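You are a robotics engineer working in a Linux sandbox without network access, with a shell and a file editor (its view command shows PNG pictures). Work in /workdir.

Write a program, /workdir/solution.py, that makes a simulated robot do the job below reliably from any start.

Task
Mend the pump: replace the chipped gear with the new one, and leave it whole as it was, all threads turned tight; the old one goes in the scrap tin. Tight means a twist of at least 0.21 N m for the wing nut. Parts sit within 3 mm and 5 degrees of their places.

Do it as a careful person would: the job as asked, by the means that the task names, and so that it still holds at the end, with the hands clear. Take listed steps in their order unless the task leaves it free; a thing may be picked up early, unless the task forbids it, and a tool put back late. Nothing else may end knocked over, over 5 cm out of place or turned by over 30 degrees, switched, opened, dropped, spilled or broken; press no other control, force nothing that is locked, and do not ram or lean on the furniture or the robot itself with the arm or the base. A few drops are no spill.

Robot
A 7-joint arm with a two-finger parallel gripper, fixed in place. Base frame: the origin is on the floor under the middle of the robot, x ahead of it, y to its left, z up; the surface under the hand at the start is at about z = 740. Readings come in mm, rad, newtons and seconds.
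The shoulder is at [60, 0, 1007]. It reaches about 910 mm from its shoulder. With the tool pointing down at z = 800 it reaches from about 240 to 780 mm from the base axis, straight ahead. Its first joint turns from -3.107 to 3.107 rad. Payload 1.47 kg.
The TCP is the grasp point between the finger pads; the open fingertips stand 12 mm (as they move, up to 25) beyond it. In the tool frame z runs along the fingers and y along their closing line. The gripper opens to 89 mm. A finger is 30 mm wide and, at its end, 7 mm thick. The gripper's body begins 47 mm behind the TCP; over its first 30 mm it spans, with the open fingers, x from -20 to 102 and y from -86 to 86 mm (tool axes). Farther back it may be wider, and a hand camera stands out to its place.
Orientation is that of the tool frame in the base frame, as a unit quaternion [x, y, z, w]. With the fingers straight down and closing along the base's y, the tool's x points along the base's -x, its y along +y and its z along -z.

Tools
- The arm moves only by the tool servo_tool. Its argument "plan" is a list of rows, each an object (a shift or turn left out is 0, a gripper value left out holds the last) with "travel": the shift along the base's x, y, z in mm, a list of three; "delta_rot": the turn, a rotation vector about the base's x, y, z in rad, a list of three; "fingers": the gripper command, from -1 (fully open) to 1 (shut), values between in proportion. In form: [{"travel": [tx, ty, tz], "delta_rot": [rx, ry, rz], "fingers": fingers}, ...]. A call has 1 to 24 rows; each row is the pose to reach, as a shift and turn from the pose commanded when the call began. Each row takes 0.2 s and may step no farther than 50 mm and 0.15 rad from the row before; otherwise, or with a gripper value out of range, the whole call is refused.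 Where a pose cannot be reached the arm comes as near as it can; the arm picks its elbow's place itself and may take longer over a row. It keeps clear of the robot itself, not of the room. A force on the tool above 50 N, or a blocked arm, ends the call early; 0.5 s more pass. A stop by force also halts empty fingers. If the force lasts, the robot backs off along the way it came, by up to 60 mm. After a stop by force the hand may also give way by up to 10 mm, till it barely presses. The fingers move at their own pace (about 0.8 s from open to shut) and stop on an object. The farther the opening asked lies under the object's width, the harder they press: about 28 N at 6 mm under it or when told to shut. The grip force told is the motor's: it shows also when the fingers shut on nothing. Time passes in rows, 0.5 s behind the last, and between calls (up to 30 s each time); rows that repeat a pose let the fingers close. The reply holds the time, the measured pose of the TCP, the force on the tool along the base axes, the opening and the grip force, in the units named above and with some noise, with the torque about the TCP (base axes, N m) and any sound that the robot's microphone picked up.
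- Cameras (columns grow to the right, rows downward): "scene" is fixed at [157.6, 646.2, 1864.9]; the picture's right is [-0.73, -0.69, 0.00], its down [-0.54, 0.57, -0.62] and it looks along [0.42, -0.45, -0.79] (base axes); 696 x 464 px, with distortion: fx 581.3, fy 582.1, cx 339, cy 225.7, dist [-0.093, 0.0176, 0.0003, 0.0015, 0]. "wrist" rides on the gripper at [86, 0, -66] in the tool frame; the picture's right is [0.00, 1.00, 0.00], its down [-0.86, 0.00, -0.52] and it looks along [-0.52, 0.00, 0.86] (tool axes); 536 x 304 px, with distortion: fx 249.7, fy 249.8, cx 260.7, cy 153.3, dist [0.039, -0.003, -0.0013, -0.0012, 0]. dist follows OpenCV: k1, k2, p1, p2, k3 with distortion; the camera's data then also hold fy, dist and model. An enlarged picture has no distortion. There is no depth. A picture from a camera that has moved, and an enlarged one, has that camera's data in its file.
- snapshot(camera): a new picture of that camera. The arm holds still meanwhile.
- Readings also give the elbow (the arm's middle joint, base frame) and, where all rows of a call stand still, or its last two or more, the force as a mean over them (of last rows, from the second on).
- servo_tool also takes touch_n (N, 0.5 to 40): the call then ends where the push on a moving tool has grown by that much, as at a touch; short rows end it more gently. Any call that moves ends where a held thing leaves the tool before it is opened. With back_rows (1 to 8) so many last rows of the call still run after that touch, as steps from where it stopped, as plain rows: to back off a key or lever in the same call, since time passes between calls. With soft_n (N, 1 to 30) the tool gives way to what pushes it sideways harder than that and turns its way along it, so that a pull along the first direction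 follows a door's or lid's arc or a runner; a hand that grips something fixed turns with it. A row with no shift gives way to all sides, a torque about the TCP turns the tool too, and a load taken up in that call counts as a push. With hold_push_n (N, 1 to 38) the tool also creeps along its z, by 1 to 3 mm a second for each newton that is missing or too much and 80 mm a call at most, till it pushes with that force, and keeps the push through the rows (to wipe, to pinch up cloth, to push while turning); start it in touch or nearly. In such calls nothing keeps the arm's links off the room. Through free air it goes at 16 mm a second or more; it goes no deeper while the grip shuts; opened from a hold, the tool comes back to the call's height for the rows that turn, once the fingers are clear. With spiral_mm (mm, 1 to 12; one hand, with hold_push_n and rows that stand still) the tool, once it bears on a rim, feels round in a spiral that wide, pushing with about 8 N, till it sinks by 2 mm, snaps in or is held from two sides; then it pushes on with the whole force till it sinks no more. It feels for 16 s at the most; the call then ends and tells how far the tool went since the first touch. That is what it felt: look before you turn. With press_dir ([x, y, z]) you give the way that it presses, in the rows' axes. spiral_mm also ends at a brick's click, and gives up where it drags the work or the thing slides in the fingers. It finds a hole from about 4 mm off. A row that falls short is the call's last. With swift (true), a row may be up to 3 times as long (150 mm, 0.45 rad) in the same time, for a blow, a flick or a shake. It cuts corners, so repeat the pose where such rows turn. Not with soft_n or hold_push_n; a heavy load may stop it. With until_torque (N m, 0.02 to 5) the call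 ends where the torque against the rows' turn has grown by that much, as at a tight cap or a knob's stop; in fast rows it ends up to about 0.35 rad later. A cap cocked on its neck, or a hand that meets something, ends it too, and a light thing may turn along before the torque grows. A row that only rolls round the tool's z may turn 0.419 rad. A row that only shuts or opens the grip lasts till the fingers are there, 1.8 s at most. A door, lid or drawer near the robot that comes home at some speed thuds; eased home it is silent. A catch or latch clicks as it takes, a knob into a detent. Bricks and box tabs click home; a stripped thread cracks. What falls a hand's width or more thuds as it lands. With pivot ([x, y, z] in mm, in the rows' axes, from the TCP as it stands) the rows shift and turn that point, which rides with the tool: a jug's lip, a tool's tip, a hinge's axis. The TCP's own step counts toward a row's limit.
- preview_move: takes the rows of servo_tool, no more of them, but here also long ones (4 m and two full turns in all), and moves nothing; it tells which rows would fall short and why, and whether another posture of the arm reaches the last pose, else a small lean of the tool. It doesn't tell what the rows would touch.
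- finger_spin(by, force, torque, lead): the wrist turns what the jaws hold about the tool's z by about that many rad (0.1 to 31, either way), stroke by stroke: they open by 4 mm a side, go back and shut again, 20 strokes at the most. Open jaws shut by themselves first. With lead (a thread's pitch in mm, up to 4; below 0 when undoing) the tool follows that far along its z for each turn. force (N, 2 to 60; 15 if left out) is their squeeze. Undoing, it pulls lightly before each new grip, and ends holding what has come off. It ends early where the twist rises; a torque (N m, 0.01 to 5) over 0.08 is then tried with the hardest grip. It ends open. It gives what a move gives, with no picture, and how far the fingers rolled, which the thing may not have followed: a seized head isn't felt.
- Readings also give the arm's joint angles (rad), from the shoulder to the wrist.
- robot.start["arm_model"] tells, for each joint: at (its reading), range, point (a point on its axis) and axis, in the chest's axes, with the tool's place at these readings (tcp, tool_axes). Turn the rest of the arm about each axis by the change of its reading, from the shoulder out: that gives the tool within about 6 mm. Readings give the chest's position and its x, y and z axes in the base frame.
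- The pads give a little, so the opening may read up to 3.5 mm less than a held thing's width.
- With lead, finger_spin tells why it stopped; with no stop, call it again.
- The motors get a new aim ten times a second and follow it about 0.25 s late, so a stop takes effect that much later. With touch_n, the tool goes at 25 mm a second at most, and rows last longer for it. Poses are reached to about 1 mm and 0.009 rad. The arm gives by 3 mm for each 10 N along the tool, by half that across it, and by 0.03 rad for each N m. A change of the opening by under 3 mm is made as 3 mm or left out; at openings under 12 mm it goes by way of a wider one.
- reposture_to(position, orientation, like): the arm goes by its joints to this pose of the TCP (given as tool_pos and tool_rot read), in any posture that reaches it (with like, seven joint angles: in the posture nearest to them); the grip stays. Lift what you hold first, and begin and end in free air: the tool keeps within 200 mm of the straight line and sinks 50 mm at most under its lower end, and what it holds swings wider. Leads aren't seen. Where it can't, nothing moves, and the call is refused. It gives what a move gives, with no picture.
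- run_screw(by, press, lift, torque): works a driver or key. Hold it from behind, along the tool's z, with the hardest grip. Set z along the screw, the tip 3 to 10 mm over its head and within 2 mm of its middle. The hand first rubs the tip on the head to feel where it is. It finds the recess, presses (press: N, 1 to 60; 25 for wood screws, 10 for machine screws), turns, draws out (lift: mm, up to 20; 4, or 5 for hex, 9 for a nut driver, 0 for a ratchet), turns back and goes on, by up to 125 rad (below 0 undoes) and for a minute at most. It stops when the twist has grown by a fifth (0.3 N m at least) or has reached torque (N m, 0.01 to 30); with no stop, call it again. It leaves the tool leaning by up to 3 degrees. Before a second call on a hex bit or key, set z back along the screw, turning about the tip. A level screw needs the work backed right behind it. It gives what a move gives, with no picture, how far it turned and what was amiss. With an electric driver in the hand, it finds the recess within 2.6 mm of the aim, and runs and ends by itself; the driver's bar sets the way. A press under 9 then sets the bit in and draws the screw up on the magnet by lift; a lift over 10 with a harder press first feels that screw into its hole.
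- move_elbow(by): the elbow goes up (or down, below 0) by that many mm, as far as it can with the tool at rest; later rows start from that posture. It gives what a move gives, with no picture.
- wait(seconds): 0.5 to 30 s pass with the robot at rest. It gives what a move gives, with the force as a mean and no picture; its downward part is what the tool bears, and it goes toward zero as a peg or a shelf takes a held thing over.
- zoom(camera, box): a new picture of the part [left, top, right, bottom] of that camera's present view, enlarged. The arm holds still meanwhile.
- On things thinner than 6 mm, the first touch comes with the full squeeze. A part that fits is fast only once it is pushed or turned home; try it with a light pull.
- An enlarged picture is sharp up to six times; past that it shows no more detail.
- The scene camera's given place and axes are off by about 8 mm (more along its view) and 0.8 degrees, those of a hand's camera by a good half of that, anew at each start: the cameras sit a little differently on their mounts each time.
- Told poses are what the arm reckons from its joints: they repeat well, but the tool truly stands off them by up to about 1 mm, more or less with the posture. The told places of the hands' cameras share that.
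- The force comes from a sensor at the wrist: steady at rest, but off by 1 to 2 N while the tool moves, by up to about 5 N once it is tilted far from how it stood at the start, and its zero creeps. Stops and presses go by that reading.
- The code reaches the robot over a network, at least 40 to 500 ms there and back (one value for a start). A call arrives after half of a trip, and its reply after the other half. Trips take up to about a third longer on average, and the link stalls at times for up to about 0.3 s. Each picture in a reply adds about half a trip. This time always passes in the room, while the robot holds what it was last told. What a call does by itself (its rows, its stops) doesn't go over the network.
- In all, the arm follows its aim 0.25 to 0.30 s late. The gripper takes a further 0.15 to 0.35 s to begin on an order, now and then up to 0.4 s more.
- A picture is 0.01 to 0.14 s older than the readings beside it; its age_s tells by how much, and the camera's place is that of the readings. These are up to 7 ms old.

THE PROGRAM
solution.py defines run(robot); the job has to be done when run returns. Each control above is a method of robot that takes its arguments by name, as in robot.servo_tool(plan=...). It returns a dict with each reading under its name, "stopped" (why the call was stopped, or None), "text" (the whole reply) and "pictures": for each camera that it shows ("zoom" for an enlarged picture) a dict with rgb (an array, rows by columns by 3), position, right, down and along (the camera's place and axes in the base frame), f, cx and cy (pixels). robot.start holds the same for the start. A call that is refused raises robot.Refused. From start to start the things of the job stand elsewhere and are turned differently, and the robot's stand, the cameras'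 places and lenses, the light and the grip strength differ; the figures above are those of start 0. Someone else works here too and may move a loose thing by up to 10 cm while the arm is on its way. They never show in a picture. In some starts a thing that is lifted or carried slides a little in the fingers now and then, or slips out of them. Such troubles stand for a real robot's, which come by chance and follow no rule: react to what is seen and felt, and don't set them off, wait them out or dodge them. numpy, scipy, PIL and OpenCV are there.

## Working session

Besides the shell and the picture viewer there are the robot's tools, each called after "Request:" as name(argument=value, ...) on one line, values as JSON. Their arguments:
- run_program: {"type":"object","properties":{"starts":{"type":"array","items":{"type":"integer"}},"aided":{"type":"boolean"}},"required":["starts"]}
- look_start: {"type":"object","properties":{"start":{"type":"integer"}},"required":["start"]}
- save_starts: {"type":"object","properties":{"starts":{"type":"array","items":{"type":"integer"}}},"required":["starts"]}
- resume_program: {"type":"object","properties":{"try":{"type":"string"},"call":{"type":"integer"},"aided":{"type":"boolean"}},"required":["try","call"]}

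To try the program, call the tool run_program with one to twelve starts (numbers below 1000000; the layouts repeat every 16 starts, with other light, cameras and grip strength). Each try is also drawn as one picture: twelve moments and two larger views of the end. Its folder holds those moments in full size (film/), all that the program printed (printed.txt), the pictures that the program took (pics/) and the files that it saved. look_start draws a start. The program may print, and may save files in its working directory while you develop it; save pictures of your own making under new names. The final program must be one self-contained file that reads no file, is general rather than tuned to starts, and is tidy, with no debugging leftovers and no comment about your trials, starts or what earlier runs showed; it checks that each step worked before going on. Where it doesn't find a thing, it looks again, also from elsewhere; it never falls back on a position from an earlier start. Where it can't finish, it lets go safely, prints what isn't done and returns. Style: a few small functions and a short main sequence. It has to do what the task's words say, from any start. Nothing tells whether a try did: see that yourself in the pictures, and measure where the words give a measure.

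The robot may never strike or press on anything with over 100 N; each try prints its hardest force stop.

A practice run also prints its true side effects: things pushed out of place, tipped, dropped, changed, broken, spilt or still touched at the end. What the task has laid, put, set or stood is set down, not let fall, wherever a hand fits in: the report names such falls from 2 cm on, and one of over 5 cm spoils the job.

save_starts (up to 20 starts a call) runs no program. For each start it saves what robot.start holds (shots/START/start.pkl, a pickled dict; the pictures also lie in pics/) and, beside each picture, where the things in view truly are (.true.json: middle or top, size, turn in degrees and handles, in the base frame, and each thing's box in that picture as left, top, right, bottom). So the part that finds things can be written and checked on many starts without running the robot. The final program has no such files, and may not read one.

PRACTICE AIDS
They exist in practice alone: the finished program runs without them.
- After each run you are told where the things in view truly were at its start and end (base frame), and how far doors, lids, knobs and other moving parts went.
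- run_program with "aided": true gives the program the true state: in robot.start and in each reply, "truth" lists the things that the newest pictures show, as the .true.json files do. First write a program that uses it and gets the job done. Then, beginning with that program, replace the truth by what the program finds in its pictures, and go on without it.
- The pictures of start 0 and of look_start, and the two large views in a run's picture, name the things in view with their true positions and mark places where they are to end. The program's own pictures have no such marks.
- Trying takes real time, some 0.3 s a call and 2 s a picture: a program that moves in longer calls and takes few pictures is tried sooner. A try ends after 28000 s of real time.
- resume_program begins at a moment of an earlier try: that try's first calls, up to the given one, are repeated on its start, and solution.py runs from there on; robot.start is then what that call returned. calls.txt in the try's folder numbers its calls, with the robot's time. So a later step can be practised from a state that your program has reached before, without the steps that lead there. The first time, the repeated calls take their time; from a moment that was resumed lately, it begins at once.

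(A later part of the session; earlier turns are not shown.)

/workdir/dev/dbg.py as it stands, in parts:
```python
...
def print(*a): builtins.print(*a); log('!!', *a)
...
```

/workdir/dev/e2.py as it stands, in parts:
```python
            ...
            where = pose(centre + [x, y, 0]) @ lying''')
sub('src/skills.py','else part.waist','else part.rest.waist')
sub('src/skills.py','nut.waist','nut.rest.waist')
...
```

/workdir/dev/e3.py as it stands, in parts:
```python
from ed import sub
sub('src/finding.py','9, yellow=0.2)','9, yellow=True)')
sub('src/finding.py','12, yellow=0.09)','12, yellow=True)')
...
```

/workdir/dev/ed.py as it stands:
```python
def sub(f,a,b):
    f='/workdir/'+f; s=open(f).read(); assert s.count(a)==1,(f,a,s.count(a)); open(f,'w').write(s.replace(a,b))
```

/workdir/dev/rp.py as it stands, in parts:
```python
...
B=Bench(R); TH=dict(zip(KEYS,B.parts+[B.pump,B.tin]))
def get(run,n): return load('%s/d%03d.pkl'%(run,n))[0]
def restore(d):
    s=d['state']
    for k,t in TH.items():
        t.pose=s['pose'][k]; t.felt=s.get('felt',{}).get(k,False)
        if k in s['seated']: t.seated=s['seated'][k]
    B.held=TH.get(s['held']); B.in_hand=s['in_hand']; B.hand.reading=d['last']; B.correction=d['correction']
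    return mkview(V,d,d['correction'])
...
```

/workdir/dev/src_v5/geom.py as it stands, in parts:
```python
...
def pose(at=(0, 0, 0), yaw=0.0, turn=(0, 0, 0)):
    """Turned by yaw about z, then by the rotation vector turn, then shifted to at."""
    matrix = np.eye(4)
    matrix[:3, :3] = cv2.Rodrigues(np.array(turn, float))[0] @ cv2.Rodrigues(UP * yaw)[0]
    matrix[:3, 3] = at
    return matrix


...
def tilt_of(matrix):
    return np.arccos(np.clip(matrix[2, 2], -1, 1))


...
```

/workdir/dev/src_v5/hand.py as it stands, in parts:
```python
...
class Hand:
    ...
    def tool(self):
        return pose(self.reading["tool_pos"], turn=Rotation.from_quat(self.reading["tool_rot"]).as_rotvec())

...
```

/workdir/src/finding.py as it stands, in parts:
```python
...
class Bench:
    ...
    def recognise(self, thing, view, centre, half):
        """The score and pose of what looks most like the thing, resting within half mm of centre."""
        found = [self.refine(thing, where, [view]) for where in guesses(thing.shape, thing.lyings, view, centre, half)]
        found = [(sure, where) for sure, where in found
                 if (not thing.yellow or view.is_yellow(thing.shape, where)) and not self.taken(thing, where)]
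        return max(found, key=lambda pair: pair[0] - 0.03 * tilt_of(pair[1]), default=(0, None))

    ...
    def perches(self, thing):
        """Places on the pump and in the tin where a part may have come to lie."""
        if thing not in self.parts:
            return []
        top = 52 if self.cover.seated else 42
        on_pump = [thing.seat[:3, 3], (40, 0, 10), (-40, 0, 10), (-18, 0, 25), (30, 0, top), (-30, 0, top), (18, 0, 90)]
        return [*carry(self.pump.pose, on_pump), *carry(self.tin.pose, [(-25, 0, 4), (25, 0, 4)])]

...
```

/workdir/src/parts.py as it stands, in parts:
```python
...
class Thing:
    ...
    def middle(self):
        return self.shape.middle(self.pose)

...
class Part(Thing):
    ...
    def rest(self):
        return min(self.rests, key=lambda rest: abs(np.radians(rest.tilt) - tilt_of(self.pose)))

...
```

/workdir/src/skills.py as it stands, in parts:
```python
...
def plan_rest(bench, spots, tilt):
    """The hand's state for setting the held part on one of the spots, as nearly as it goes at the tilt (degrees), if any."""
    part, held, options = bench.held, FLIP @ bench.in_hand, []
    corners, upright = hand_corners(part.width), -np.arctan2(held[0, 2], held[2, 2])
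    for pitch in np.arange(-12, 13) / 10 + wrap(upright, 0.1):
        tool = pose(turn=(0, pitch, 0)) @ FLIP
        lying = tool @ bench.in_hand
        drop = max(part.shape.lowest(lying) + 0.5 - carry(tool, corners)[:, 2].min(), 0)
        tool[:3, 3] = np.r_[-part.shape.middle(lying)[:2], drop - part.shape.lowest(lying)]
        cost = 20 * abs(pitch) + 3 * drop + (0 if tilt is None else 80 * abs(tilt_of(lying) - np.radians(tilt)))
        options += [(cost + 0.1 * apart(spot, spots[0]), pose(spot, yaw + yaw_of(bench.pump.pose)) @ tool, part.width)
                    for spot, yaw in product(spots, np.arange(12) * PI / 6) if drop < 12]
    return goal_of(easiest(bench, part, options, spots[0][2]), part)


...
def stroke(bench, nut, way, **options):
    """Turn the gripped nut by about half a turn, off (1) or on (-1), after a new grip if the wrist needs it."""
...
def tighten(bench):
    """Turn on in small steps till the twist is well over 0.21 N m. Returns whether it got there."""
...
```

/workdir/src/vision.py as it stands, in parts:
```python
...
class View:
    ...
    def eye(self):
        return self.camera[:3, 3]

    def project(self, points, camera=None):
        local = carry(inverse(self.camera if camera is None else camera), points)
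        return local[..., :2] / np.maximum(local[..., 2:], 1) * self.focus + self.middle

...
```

```bash
cd /workdir; ls runs/029_start118/ | head -30; cat dev/dbg.py; cat dev/rp.py; cut -c1-200 runs/029_start118/log.txt | grep -n -i -E "setback|slip|FAILED" | head -30
```

```text
calls.txt
d001.pkl
d002.pkl
d003.pkl
d004.pkl
d005.pkl
d006.pkl
d007.pkl
d008.pkl
d009.pkl
d010.pkl
d011.pkl
d012.pkl
d013.pkl
d014.pkl
d015.pkl
d016.pkl
d017.pkl
d018.pkl
d019.pkl
d020.pkl
d021.pkl
d022.pkl
d023.pkl
d024.pkl
d025.pkl
d026.pkl
d027.pkl
d028.pkl
d029.pkl
import pickle, time, traceback, builtins
LOG = open('log.txt', 'w', buffering=1)
def log(*a): builtins.print(*a, file=LOG)
def print(*a): builtins.print(*a); log('!!', *a)
def brief(r):
    s = '; '.join(l for l in r['text'].split('\n') if not l.startswith(('chest', 'elbow', 'joint angles', 'tool_rot', 'joints allow', 'mean force')))
    for a, b in (('ft_force', 'F'), ('wrist_torque', 'T'), ('finger_gap', 'gap'), ('finger_force', 'gf'), ('tool_pos', 'p'), ('clock: ', ''), ('the force on the tool changed by as much as was asked', 'touch'), ("the commanded pose now lies on the row's line, as far along as the tool got", 'online')): s = s.replace(a, b)
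    return s
_call = Hand.call
COUNT = [0, 0]; TRUTH = []; DBG = {}
def call(self, control, **k):
    r = _call(self, control, **k); COUNT[0] += 1
    if r.get('truth'): TRUTH[:] = r['truth']
    if control not in ('zoom', 'snapshot'):
        n = self.now
        log('#%d' % COUNT[0], control.replace('servo_tool', ''), {a: b for a, b in k.items() if a not in ('plan', 'position', 'orientation', 'like')} or '', brief(r), 'yaw %.0f lean %.0f' % (np.degrees(n[3]), np.degrees(np.hypot(*n[4:]))), 'j', ' '.join('%.1f' % q for q in self.reading['joint angles']))
    else:
        COUNT[1] += 1; pic = r['pictures']['zoom']; b = DBG.get('bench')
        log('#%d' % COUNT[0], 'zoom d%03d' % COUNT[1])
        pickle.dump(dict(pic=pic, truth=r.get('truth'), last={k: v for k, v in self.reading.items() if k != 'pictures'}, correction=b.correction, state=snap(b)), open('d%03d.pkl' % COUNT[1], 'wb'))
    return r
Hand.call = call
_send = Hand.send
def send(self, rows, options):
    t = _send(self, rows, options); off = (self.now - rows[-1][0])[:3]
    if not t and 'hold_push_n' not in options and np.linalg.norm(off) > 1.5: log('    OFF %.1f' % np.linalg.norm(off), off.round(1))
    return t
Hand.send = send
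KEYS = ['cap', 'pulley', 'nut0', 'nut1', 'cover', 'old', 'new', 'pump', 'tin']
def snap(b):
    ts = b.parts + [b.pump, b.tin]
    return dict(pose={k: t.pose for k, t in zip(KEYS, ts)}, felt={k: t.felt for k, t in zip(KEYS, ts)}, seated={k: t.seated for k, t in zip(KEYS, b.parts)}, held=KEYS[ts.index(b.held)] if b.held else None, in_hand=b.in_hand)
NAMES = {'shaft cap': 'yellow shaft cap', 'pulley': 'belt pulley', 'cover': 'pump cover', 'pump': 'pump body'}
def versus(thing, where):
    m = thing.shape.middle(where) if thing.name != 'pump' else carry(where, (0, 0, 32))
    s = '%s at %s yaw %.1f tilt %.1f' % (thing.name, m.round(1), np.degrees(yaw_of(where)), np.degrees(tilt_of(where)))
    ts = sorted([t for t in TRUTH if t['name'] == NAMES.get(thing.name, thing.name)], key=lambda t: np.linalg.norm(m - t['centre']))
    return s + (' | err %s yaw %s tilt %s' % ((m - ts[0]['centre']).round(1), ts[0]['yaw'], ts[0]['tilt']) if ts else '')
def wrap_method(name, after):
    f = getattr(Bench, name)
    def g(self, *a, **k):
        DBG['bench'] = self; t = time.process_time(); r = f(self, *a, **k); after(self, r, time.process_time() - t, *a); return r
    setattr(Bench, name, g)
wrap_method('__init__', lambda *a: None)
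def _ref(b, r, t, thing, where, views, felt=False):
    if DBG.get('rec') is None: log('    REFINE%d%s %.2f' % (len(views), 'f' * bool(felt), r[0]), versus(thing, r[1]))
    else: DBG['rec'].append((round(float(r[0]), 2), int(np.degrees(tilt_of(r[1])))))
wrap_method('refine', _ref)
_recognise = Bench.recognise
def recognise(b, thing, view, centre, half, *a):
    DBG['rec'] = []; t = time.process_time(); r = _recognise(b, thing, view, centre, half, *a); rec = sorted(DBG.pop('rec'), reverse=True)[:4]
    log('    RECOG %.2f' % r[0], thing.name, centre.round(), rec, '%.1fs' % (time.process_time() - t), versus(thing, r[1]) if r[0] > FAIR else ''); return r
Bench.recognise = recognise
wrap_method('inspect', lambda b, r, t: log('    INHAND', b.in_hand[:3, 3].round(1), 'pitch %.1f' % np.degrees(np.arctan2(b.in_hand[0, 2], -b.in_hand[2, 2])), versus(b.held, b.hand.tool @ b.in_hand)))
wrap_method('free_spot', lambda b, r, t, p: log('    SPOT', r.round(), '%.1fs' % t))
wrap_method('place_parts', lambda b, r, t: log('    PUMP', versus(b.pump, b.pump.pose), b.correction[:3, 3].round(1), 'gear %.1f' % np.degrees(yaw_of(b.new.seat))))
_plan_grip = plan_grip
def plan_grip(bench, part):
    t = time.process_time(); g = _plan_grip(bench, part); h = inverse(part.pose) @ tool_pose(g)
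    log('    GRIP', 'rough' if part.rough else 'proper', 'w %.1f' % part.width, 'tip', carry(h, UP * reach(part.width)).round(), 'line', h[:3, 1].round(1), 'lean %.0f' % np.degrees(np.hypot(*g[4:])), '%.1fs' % (time.process_time() - t)); return g
_feel = feel_obstacle
def feel_obstacle(bench):
    n = len(bench.bumps); _feel(bench); log('    BUMP', [carry(inverse(bench.hand.tool), b.mean(0)).round() for b in bench.bumps[n:]])
_persist = persist
def persist(bench, step, *a):
    log('=====', step.__name__, *[x.name for x in a]); return _persist(bench, step, *a)
_run = run
def run(robot):
    try: _run(robot)
    except Exception: log(traceback.format_exc()); raise
"""replay helpers for runs of the real program"""
from data import *
import vision as V, finding as F, time
from finding import *
KEYS = ['cap', 'pulley', 'nut0', 'nut1', 'cover', 'old', 'new', 'pump', 'tin']
class R: start=pickle.load(open('/workdir/shots/0/start.pkl','rb'))
B=Bench(R); TH=dict(zip(KEYS,B.parts+[B.pump,B.tin]))
def get(run,n): return load('%s/d%03d.pkl'%(run,n))[0]
def restore(d):
    s=d['state']
    for k,t in TH.items():
        t.pose=s['pose'][k]; t.felt=s.get('felt',{}).get(k,False)
        if k in s['seated']: t.seated=s['seated'][k]
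    B.held=TH.get(s['held']); B.in_hand=s['in_hand']; B.hand.reading=d['last']; B.correction=d['correction']
    return mkview(V,d,d['correction'])
def show(run,ns,keys,out='m1.png',cols=3,scale=1.2):
    ims=[]
    for n in ns:
        d=get(run,n); v=restore(d)
        im=draw(v,[(TH[k].shape,TH[k].pose) for k in keys if TH[k].pose is not None],scale); cv2.putText(im,'%s %d'%(run,n),(5,15),0,.5,(255,255,255)); ims.append(im)
    grid(ims,out,cols)
if __name__=='__main__':
    show(sys.argv[1],[int(x) for x in sys.argv[2].split(',')],sys.argv[3].split(',') if len(sys.argv)>3 else [])
212:!! Setback: the wing nut slipped out of the fingers.
411:!! Setback: the wing nut isn't to be seen.
605:!! Setback: the wing nut isn't to be seen.
799:!! Setback: the wing nut isn't to be seen.
992:!! Setback: the wing nut isn't to be seen.
1178:!! Setback: the wing nut isn't to be seen.
1365:!! Setback: the wing nut isn't to be seen.
1559:!! Setback: the wing nut isn't to be seen.
1748:!! Setback: the wing nut isn't to be seen.
1943:!! Setback: the wing nut isn't to be seen.
2139:!! Setback: the wing nut isn't to be seen.
2334:!! Setback: the wing nut isn't to be seen.
2517:!! Setback: the wing nut isn't to be seen.
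2701:!! Setback: the wing nut isn't to be seen.
2896:!! Setback: the wing nut isn't to be seen.
3095:!! Setback: the wing nut isn't to be seen.
```

```bash
cd /workdir; sed -n 195,300p runs/029_start118/log.txt | cut -c1-220
```

```text
#128   265.8; p: [684.1, 282.7, 845.1]; F: [-0.8, -0.5, 1.1]; T: [0.01, 0.08, 0.03]; gap: 3.1; gf: 25.2 yaw 124 lean 0 j 0.6 0.9 -0.4 1.0 0.3 1.2 1.3
#129   268.3; p: [684.8, 281.8, 845.7]; F: [1.8, -2.1, 1.9]; T: [-0.01, 0.06, -0.02]; gap: 3.1; gf: 25.7 yaw -56 lean 0 j 0.3 0.9 0.2 1.0 -0.2 1.2 -1.7
    OFF 1.7 [ 0.7 -1.2  1. ]
#130   269.4; p: [684.7, 281.9, 845.8]; F: [4.5, -1.1, -1.7]; T: [0.04, -0.01, 0.0]; gap: 3.1; gf: 25.0 yaw -56 lean 0 j 0.3 0.9 0.2 1.0 -0.2 1.2 -1.7
    OFF 2.3 [ 0.6 -1.1 -1.9]
#131   270.4; p: [684.7, 281.9, 845.7]; F: [2.4, -2.0, 2.3]; T: [0.0, 0.04, 0.0]; gap: 3.1; gf: 25.3 yaw -56 lean 0 j 0.3 0.9 0.2 1.0 -0.2 1.2 -1.7
    OFF 1.6 [ 0.6 -1.1  1. ]
#132   274.8; p: [684.3, 282.3, 845.7]; F: [1.1, -0.7, 0.5]; T: [0.04, 0.04, 0.0]; gap: 3.1; gf: 25.5 yaw -236 lean 0 j 0.6 0.9 -0.4 1.0 0.3 1.2 1.3
#133   277.3; p: [684.2, 282.8, 846.1]; F: [1.4, -1.3, 1.8]; T: [-0.03, 0.03, 0.01]; gap: 3.1; gf: 25.3 yaw -416 lean 0 j 0.3 0.9 0.2 1.1 -0.1 1.2 -1.7
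#134   278.4; p: [684.1, 282.6, 847.7]; F: [1.1, -0.7, 0.3]; T: [0.0, 0.08, 0.0]; gap: 3.1; gf: 25.0 yaw -56 lean 0 j 0.3 0.9 0.2 1.0 -0.1 1.2 -1.7
#135   279.4; p: [684.4, 282.7, 846.1]; F: [0.6, -0.5, 0.8]; T: [0.0, 0.06, 0.01]; gap: 3.1; gf: 25.8 yaw -56 lean 0 j 0.3 0.9 0.2 1.1 -0.1 1.2 -1.7
#136  {'touch_n': 12} 280.9; p: [684.1, 282.8, 865.5]; F: [0.4, 0.0, 0.4]; T: [-0.01, 0.07, 0.01]; gap: 3.1; gf: 25.6 yaw -56 lean 0 j 0.3 0.9 0.2 1.0 -0.1 1.2 -1.7
#137   282.0; p: [684.0, 283.6, 890.9]; F: [0.5, -0.1, 1.0]; T: [0.02, 0.07, -0.01]; gap: 3.1; gf: 25.4 yaw -56 lean 0 j 0.3 0.9 0.2 1.0 -0.1 1.3 -1.7
#138 zoom d045
    INHAND [ 0.3 -0.2 37.4] pitch 0.0 wing nut at [683.8 283.8 862.5] yaw 123.9 tilt 0.2 | err [-0.2  0.8 -0.5] yaw -56.0 tilt 0
    SPOT [594.  78. 747.] 0.0s
#139   284.5; p: [600.3, 94.1, 898.9]; F: [0.3, -0.4, 0.5]; T: [0.06, 0.05, 0.01]; gap: 0.0; gf: 22.7; heard: thud; stopped in row 7: the held thing left the tool; the commanded pose is now the measured one yaw -87 lean 
!! Setback: the wing nut slipped out of the fingers.
#140   286.3; p: [599.6, 93.7, 937.5]; F: [0.4, -0.1, 0.1]; T: [0.02, 0.06, 0.01]; gap: 16.1; gf: 0.1 yaw -87 lean 0 j 0.1 0.3 0.1 1.8 -0.0 1.1 -1.4
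    OFF 1.6 [-0.6 -0.4 -1.4]
#141   290.6; p: [530.8, 103.6, 1006.9]; F: [0.5, -0.1, 0.4]; T: [0.02, 0.08, 0.01]; gap: 88.9; gf: 0.1 yaw -7 lean 0 j 0.0 0.0 0.2 1.9 -0.0 1.2 -2.8
#142 zoom d046
#143 zoom d047
    RECOG 0.00 wing nut [627.  57. 747.] [(0.18, 9), (0.17, 5), (0.16, 172), (0.16, 121)] 0.9s 
#144 zoom d048
    RECOG 0.00 wing nut [674.  57. 747.] [(0.17, 5), (0.15, 173), (0.15, 172), (0.15, 88)] 0.9s 
#145 zoom d049
    RECOG 0.00 wing nut [653.  30. 747.] [(0.18, 122), (0.18, 5), (0.15, 50), (0.13, 171)] 0.9s 
#146 zoom d050
    RECOG 0.00 wing nut [626.   7. 747.] [(0.28, 0), (0.17, 170), (0.15, 49), (0.14, 179)] 0.9s 
#147 zoom d051
    RECOG 0.00 wing nut [578.  -5. 747.] [(0.32, 0), (0.22, 118), (0.22, 42), (0.21, 44)] 1.0s 
#148 zoom d052
    RECOG 0.00 wing nut [675.   9. 747.] [(0.18, 122), (0.16, 172), (0.16, 110), (0.15, 110)] 0.9s 
#149 zoom d053
    RECOG 0.00 wing nut [659.  -8. 747.] [(0.17, 110), (0.16, 173), (0.15, 173), (0.15, 110)] 0.9s 
#150 zoom d054
    RECOG 0.00 wing nut [684. 190. 761.] [(0.01, 178), (0.01, 178), (0.0, 180), (0.0, 179)] 0.7s 
#151 zoom d055
    RECOG 0.14 wing nut [684. 200. 803.] [(0.51, 0), (0.43, 0), (0.43, 0), (0.36, 89)] 1.1s 
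#152 zoom d056
    RECOG 0.27 wing nut [543. 222. 747.] [(0.27, 42), (0.19, 115), (0.15, 113), (0.14, 122)] 1.0s wing nut at [509.5 252.  760. ] yaw 143.4 tilt 42.5 | err [-127.5   80.   -13. ] yaw -74.0 tilt 0
#153 zoom d057
    RECOG 0.14 wing nut [684. 212. 776.] [(0.14, 121), (0.14, 48), (0.13, 177), (0.13, 88)] 0.7s 
#154 zoom d058
    RECOG 0.23 wing nut [684. 248. 841.] [(0.23, 44), (0.17, 45), (0.16, 44), (0.14, 0)] 1.0s 
#155 zoom d059
    RECOG 0.16 wing nut [684. 260. 803.] [(0.19, 174), (0.17, 88), (0.17, 46), (0.16, 42)] 1.0s 
#156 zoom d060
    RECOG 0.17 wing nut [684. 270. 761.] [(0.27, 176), (0.18, 119), (0.17, 90), (0.15, 88)] 0.6s 
#157 zoom d061
    RECOG 0.22 wing nut [684. 282. 803.] [(0.22, 47), (0.21, 118), (0.18, 47), (0.18, 47)] 1.0s 
#158 zoom d062
    RECOG 0.00 wing nut [790.   6. 754.] [(0.21, 89), (0.2, 90), (0.18, 118), (0.16, 119)] 1.0s 
#159 zoom d063
    RECOG 0.00 wing nut [790. -44. 754.] [(0.18, 120), (0.16, 118), (0.16, 92), (0.15, 119)] 0.9s 
#160   316.4; p: [509.4, 251.9, 909.6]; F: [0.2, -0.3, 0.4]; T: [0.03, 0.03, 0.01]; gap: 88.9; gf: 0.1 yaw -141 lean 0 j 0.3 0.2 0.2 2.0 -0.1 1.0 -0.1
#161 zoom d064
    REFINE1 0.08 wing nut at [511.4 251.3 760.2] yaw 140.7 tilt 38.4 | err [-125.6   79.3  -12.8] yaw -74.0 tilt 0
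    RECOG 0.26 wing nut [509. 252. 749.] [(0.26, 90), (0.2, 179), (0.18, 177), (0.18, 86)] 1.0s 
#162   320.5; p: [583.6, 161.2, 1006.5]; F: [0.3, -0.1, 0.3]; T: [0.0, 0.04, 0.0]; gap: 88.9; gf: 0.0 yaw -76 lean 0 j 0.1 0.2 0.2 1.6 -0.1 1.3 -1.5
#163 zoom d065
#164 zoom d066
    RECOG 0.00 wing nut [627.  58. 747.] [(0.18, 0), (0.18, 0), (0.17, 174), (0.17, 85)] 1.1s 
#165 zoom d067
    RECOG 0.00 wing nut [653.  30. 747.] [(0.22, 124), (0.19, 0), (0.18, 54), (0.17, 42)] 1.0s 
#166 zoom d068
    RECOG 0.00 wing nut [678.  60. 747.] [(0.18, 46), (0.17, 174), (0.15, 173), (0.14, 172)] 0.9s 
#167 zoom d069
    RECOG 0.00 wing nut [630.  10. 747.] [(0.18, 173), (0.18, 173), (0.18, 0), (0.16, 42)] 1.0s 
#168 zoom d070
    RECOG 0.00 wing nut [579.  -2. 747.] [(0.17, 116), (0.17, 45), (0.16, 179), (0.16, 88)] 0.9s 
#169 zoom d071
    RECOG 0.00 wing nut [677.  12. 747.] [(0.19, 173), (0.18, 172), (0.18, 122), (0.17, 111)] 0.9s 
#170 zoom d072
    RECOG 0.11 wing nut [684. 190. 761.] [(0.15, 117), (0.14, 91), (0.11, 0), (0.11, 0)] 0.7s 
#171 zoom d073
    RECOG 0.17 wing nut [684. 200. 803.] [(0.63, 0), (0.63, 0), (0.27, 178), (0.2, 44)] 1.0s 
#172 zoom d074
    RECOG 0.00 wing nut [503. 190. 747.] [(0.21, 46), (0.13, 86), (0.13, 47), (0.12, 177)] 0.9s 
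#173 zoom d075
    RECOG 0.15 wing nut [684. 212. 776.] [(0.17, 177), (0.17, 177), (0.17, 175), (0.15, 46)] 0.8s 
#174 zoom d076
    RECOG 0.21 wing nut [684. 248. 841.] [(0.22, 89), (0.22, 45), (0.21, 0), (0.19, 121)] 1.0s 
#175 zoom d077
    RECOG 0.17 wing nut [684. 260. 803.] [(0.35, 89), (0.28, 50), (0.22, 44), (0.18, 85)] 0.9s 
#176 zoom d078
    RECOG 0.27 wing nut [684. 270. 761.] [(0.27, 120), (0.2, 89), (0.13, 176), (0.13, 45)] 0.6s wing nut at [652.6 233.5 766.9] yaw -155.3 tilt 120.0 | err [15.6 61.5 -6.1] yaw -74.0 tilt 0
#177 zoom d079
    RECOG 0.00 wing nut [684. 282. 803.] [(0.29, 177), (0.26, 48), (0.19, 88), (0.18, 41)] 1.0s 
#178 zoom d080
    RECOG 0.00 wing nut [790.   6. 754.] [(0.14, 175), (0.14, 49), (0.12, 46), (0.11, 114)] 0.9s 
#179 zoom d081
    RECOG 0.00 wing nut [790. -44. 754.] [(0.16, 177), (0.15, 57), (0.14, 122), (0.14, 56)] 0.9s 
#180 zoom d082
    RECOG 0.00 wing nut [ 575. -140.  747.] [(0.15, 175), (0.14, 175), (0.14, 78), (0.13, 176)] 0.9s 
#181   344.6; p: [652.5, 233.8, 916.7]; F: [0.5, -0.3, 0.0]; T: [0.04, 0.08, 0.0]; gap: 88.9; gf: 0.0 yaw -141 lean 0 j 0.3 0.6 0.1 1.3 -0.1 1.2 -0.3
#182 zoom d083
    REFINE1 0.12 wing nut at [651.9 233.8 767.1] yaw -153.7 tilt 119.6 | err [14.9 61.8 -5.9] yaw -74.0 tilt 0
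    RECOG 0.20 wing nut [653. 233. 761.] [(0.2, 48), (0.17, 45), (0.0, 180), (0.0, 180)] 0.5s 
#183   349.6; p: [607.8, 24.5, 1007.3]; F: [0.5, 0.1, 0.2]; T: [-0.01, 0.08, 0.0]; gap: 88.9; gf: 0.2 yaw -264 lean 0 j 0.3 0.3 -0.3 1.6 0.1 1.3 1.5
#184 zoom d084
#185 zoom d085
    RECOG 0.00 wing nut [630.  54. 747.] [(0.2, 7), (0.17, 44), (0.15, 50), (0.14, 178)] 0.9s 
#186 zoom d086
    RECOG 0.00 wing nut [654.  31. 747.] [(0.17, 177), (0.15, 50), (0.13, 85), (0.13, 0)] 1.0s 
```

```bash
cd /workdir/dev; export PYTHONDONTWRITEBYTECODE=1; python rp.py 029_start118 46,65,84,54,72,73 ; ls ../runs/029_start118/*.png ../runs/029_start118/film
```

```text
../runs/029_start118/film.png

../runs/029_start118/film:
00_0s.png
01_61s.png
02_130s.png
03_211s.png
04_334s.png
05_516s.png
06_797s.png
07_983s.png
08_1213s.png
09_1492s.png
10_1934s.png
11_2322s.png
```

View /workdir/dev/m1.png

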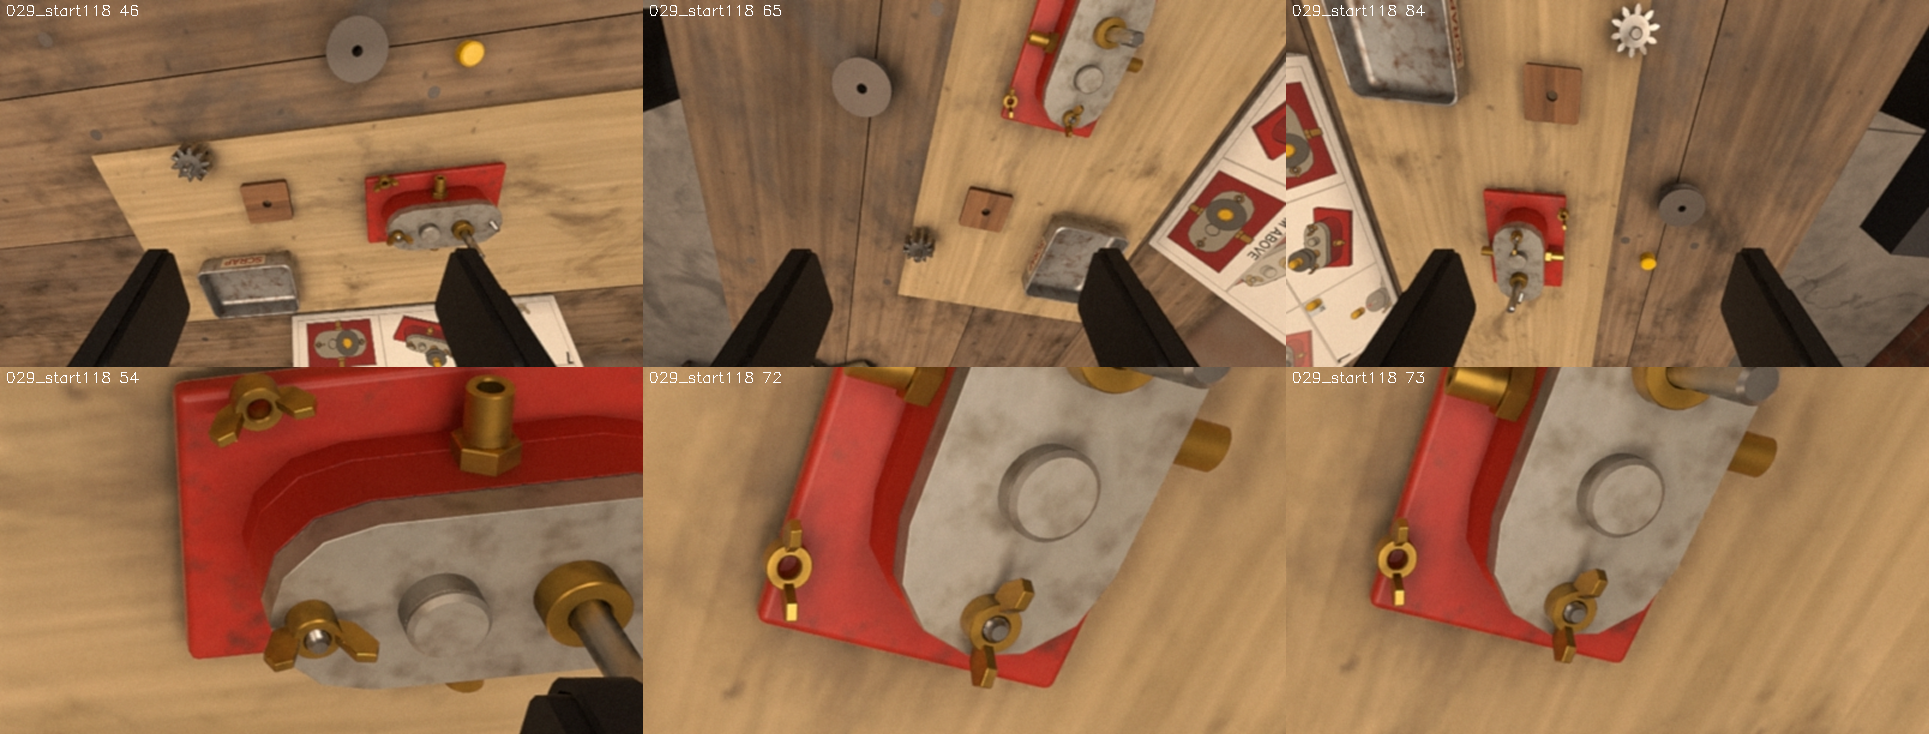

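```bash
cd /workdir/dev; export PYTHONDONTWRITEBYTECODE=1; cp -r ../src src_v6; cat > t9.py <<'EOF'
from ed import sub
sub('finding.py', '''        top = 52 if self.cover.seated else 42
        on_pump = [thing.seat[:3, 3], (40, 0, 10), (-40, 0, 10), (-18, 0, 25), (30, 0, top), (-30, 0, top), (18, 0, 90)]
''', '''        top, plate = 52 if self.cover.seated else 42, product((48, -48), (32, -32), [8])
        on_pump = [thing.seat[:3, 3], *plate, (-18, 0, 25), (30, 0, top), (-30, 0, top), (18, 0, 90)]
''')
sub('skills.py', '''"""The hand's state for setting the held part on one of the spots, as nearly as it goes at the tilt (degrees), if any."""''',
 '''"""The hand's state for setting the held part on one of the spots, as near to the tilt (degrees) as it goes."""''')
EOF
cat ed.py; python t9.py; cat > t26.py <<'EOF'
from rp import *
for n in (54,60,72,73,78):
    d=get('029_start118',n); v=restore(d); nut=TH['nut0']
    for p in B.perches(nut)[1:5]:
        px=v.project(p)
        if (px>0).all() and (px<v.size).all():
            s,w=B.recognise(nut,v,p,40); print(n,p.round(),round(float(s),2),None if w is None else (nut.shape.middle(w).round(1),np.degrees(tilt_of(w)).round()))
EOF
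python t26.py; cd ..; awk 'length>120 {print FILENAME": "FNR": "length}' src/*.py
```

```text
def sub(f,a,b):
    f='/workdir/'+f; s=open(f).read(); assert s.count(a)==1,(f,a,s.count(a)); open(f,'w').write(s.replace(a,b))
54 [684. 270. 761.] 0.0 (array([715.1, 268.6, 770.3]), np.float64(0.0))
54 [684. 190. 761.] 0.0 (array([720.4, 189.3, 770.3]), np.float64(0.0))
54 [684. 212. 776.] 0.12 (array([646.2, 226. , 784.9]), np.float64(49.0))
54 [684. 260. 803.] 0.2 (array([674.9, 247.6, 815.1]), np.float64(44.0))
60 [684. 270. 761.] 0.17 (array([647.6, 234.9, 768.6]), np.float64(90.0))
60 [684. 190. 761.] 0.11 (array([642.1, 231.7, 772.6]), np.float64(49.0))
60 [684. 212. 776.] 0.15 (array([646.1, 226. , 785.1]), np.float64(49.0))
60 [684. 260. 803.] 0.2 (array([675.4, 248. , 814.3]), np.float64(46.0))
72 [684. 190. 761.] 0.11 (array([704.8, 167.2, 772.4]), np.float64(0.0))
72 [684. 212. 776.] 0.08 (array([698. , 169.8, 783.3]), np.float64(90.0))
73 [684. 190. 761.] 0.17 (array([703.8, 168.9, 769.7]), np.float64(0.0))
73 [684. 212. 776.] 0.0 None
78 [684. 270. 761.] 0.27 (array([652.6, 233.5, 766.9]), np.float64(120.0))
78 [684. 190. 761.] 0.28 (array([652.3, 227.1, 767. ]), np.float64(118.0))
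78 [684. 212. 776.] 0.14 (array([650.2, 230.4, 788.8]), np.float64(46.0))
78 [684. 260. 803.] 0.17 (array([712.1, 227.2, 813.9]), np.float64(44.0))
src/parts.py: 35: 123
src/skills.py: 90: 123
src/skills.py: 123: 125
src/skills.py: 282: 121
src/vision.py: 176: 122Traceback (most recent call last):
  File "/workdir/dev/t9.py", line 2, in <module>
    sub('finding.py', '''        top = 52 if self.cover.seated else 42
    ~~~^^^^^^^^^^^^^^^^^^^^^^^^^^^^^^^^^^^^^^^^^^^^^^^^^^^^^^^^^^^^^^^
            on_pump = [thing.seat[:3, 3], (40, 0, 10), (-40, 0, 10), (-18, 0, 25), (30, 0, top), (-30, 0, top), (18, 0, 90)]
            ^^^^^^^^^^^^^^^^^^^^^^^^^^^^^^^^^^^^^^^^^^^^^^^^^^^^^^^^^^^^^^^^^^^^^^^^^^^^^^^^^^^^^^^^^^^^^^^^^^^^^^^^^^^^^^^^
    ''', '''        top, plate = 52 if self.cover.seated else 42, product((48, -48), (32, -32), [8])
    ^^^^^^^^^^^^^^^^^^^^^^^^^^^^^^^^^^^^^^^^^^^^^^^^^^^^^^^^^^^^^^^^^^^^^^^^^^^^^^^^^^^^^^^^^^^^^^^^
            on_pump = [thing.seat[:3, 3], *plate, (-18, 0, 25), (30, 0, top), (-30, 0, top), (18, 0, 90)]
            ^^^^^^^^^^^^^^^^^^^^^^^^^^^^^^^^^^^^^^^^^^^^^^^^^^^^^^^^^^^^^^^^^^^^^^^^^^^^^^^^^^^^^^^^^^^^^
    ''')
    ^^^^
  File "/workdir/dev/ed.py", line 2, in sub
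    f='/workdir/'+f; s=open(f).read(); assert s.count(a)==1,(f,a,s.count(a)); open(f,'w').write(s.replace(a,b))
                       ~~~~^^^
FileNotFoundError: [Errno 2] No such file or directory: '/workdir/finding.py'
```

```bash
cd /workdir/dev; export PYTHONDONTWRITEBYTECODE=1; sed -i "s#sub('#sub('src/#" t9.py; python t9.py; python t26.py; cd ..; for s in parts.py:35 skills.py:90 skills.py:282 vision.py:176; do sed -n "${s#*:}p" src/${s%:*}; done
```

```text
54 [652. 278. 759.] 0.17 (array([647.5, 237.8, 767.6]), np.float64(0.0))
54 [716. 278. 759.] 0.0 (array([717.5, 268. , 768.3]), np.float64(0.0))
54 [652. 182. 759.] 0.52 (array([636.5, 172. , 772.1]), np.float64(0.0))
54 [716. 182. 759.] 0.0 (array([722.9, 189.3, 768.3]), np.float64(0.0))
60 [652. 278. 759.] 0.32 (array([648.2, 235.3, 768.1]), np.float64(0.0))
60 [716. 278. 759.] 0.0 (array([717.5, 268. , 768.3]), np.float64(0.0))
60 [652. 182. 759.] 0.26 (array([636. , 176.7, 769.4]), np.float64(45.0))
60 [716. 182. 759.] 0.0 (array([723.6, 190.1, 768.3]), np.float64(0.0))
72 [652. 182. 759.] 0.57 (array([637.1, 171.7, 771.8]), np.float64(0.0))
72 [716. 182. 759.] 0.16 (array([703.8, 168.4, 767.6]), np.float64(0.0))
73 [652. 182. 759.] 0.54 (array([637. , 171.9, 772.3]), np.float64(0.0))
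73 [716. 182. 759.] 0.15 (array([706.4, 166.3, 769.9]), np.float64(0.0))
78 [716. 278. 759.] 0.0 None
78 [652. 182. 759.] 0.55 (array([636.9, 172. , 772.6]), np.float64(0.0))
78 [716. 182. 759.] 0.0 (array([704.8, 169.9, 768.3]), np.float64(0.0))
FINGER = Shape([prism(mirrored([(15, 3.5)]) + [0, 3.5], -45, 0), prism(mirrored([(15, 7)]) + [0, 7], -60, -13)], spacing=9)
        yield 400 * abs(axis @ tool[:3, 1]) - (90 if rest.tilt > 90 else 30) * gain - 1.5 * depth - aside, tool, rest.width
        if stroke(bench, nut, -1, until_torque=0.15, roll=0.4 if nut.pose[2, 3] > tight + 2 else 0.2) and tighten(bench):
            step = -np.linalg.solve(weighted @ slopes + np.eye(len(free)), weighted @ error + total[free] / freedom[free])
```

```bash
cd /workdir/dev; export PYTHONDONTWRITEBYTECODE=1; cat > t9.py <<'EOF'
from ed import sub
sub('src/parts.py', '''-60, -13)], spacing=9)''', '''-60, -13)],
               spacing=9)''')
sub('src/skills.py', '''        yield 400 * abs(axis @ tool[:3, 1]) - (90 if rest.tilt > 90 else 30) * gain - 1.5 * depth - aside, tool, rest.width
''', '''        cost = 400 * abs(axis @ tool[:3, 1]) - (90 if rest.tilt > 90 else 30) * gain - 1.5 * depth - aside
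        yield cost, tool, rest.width
''')
sub('src/skills.py', '''        if stroke(bench, nut, -1, until_torque=0.15, roll=0.4 if nut.pose[2, 3] > tight + 2 else 0.2) and tighten(bench):
''', '''        pace = 0.4 if nut.pose[2, 3] > tight + 2 else 0.2
        if stroke(bench, nut, -1, until_torque=0.15, roll=pace) and tighten(bench):
''')
sub('src/vision.py', '''            step = -np.linalg.solve(weighted @ slopes + np.eye(len(free)), weighted @ error + total[free] / freedom[free])
''', '''            pull = weighted @ error + total[free] / freedom[free]
            step = -np.linalg.solve(weighted @ slopes + np.eye(len(free)), pull)
''')
EOF
python t9.py; cd ..; cat dev/mk.sh; dev/mk.sh dev/dbg.py; awk 'length>120 {print FILENAME": "FNR": "length}' src/*.py; python -c "import solution" ; rm -f log.txt
```

```text
#!/bin/sh
cd /workdir; python dev/build.py solution.py src/geom.py src/parts.py src/vision.py src/hand.py src/finding.py src/skills.py src/job.py "$@"
python -m pyflakes solution.py 2>/dev/null; wc -l solution.py
1469 solution.py
```

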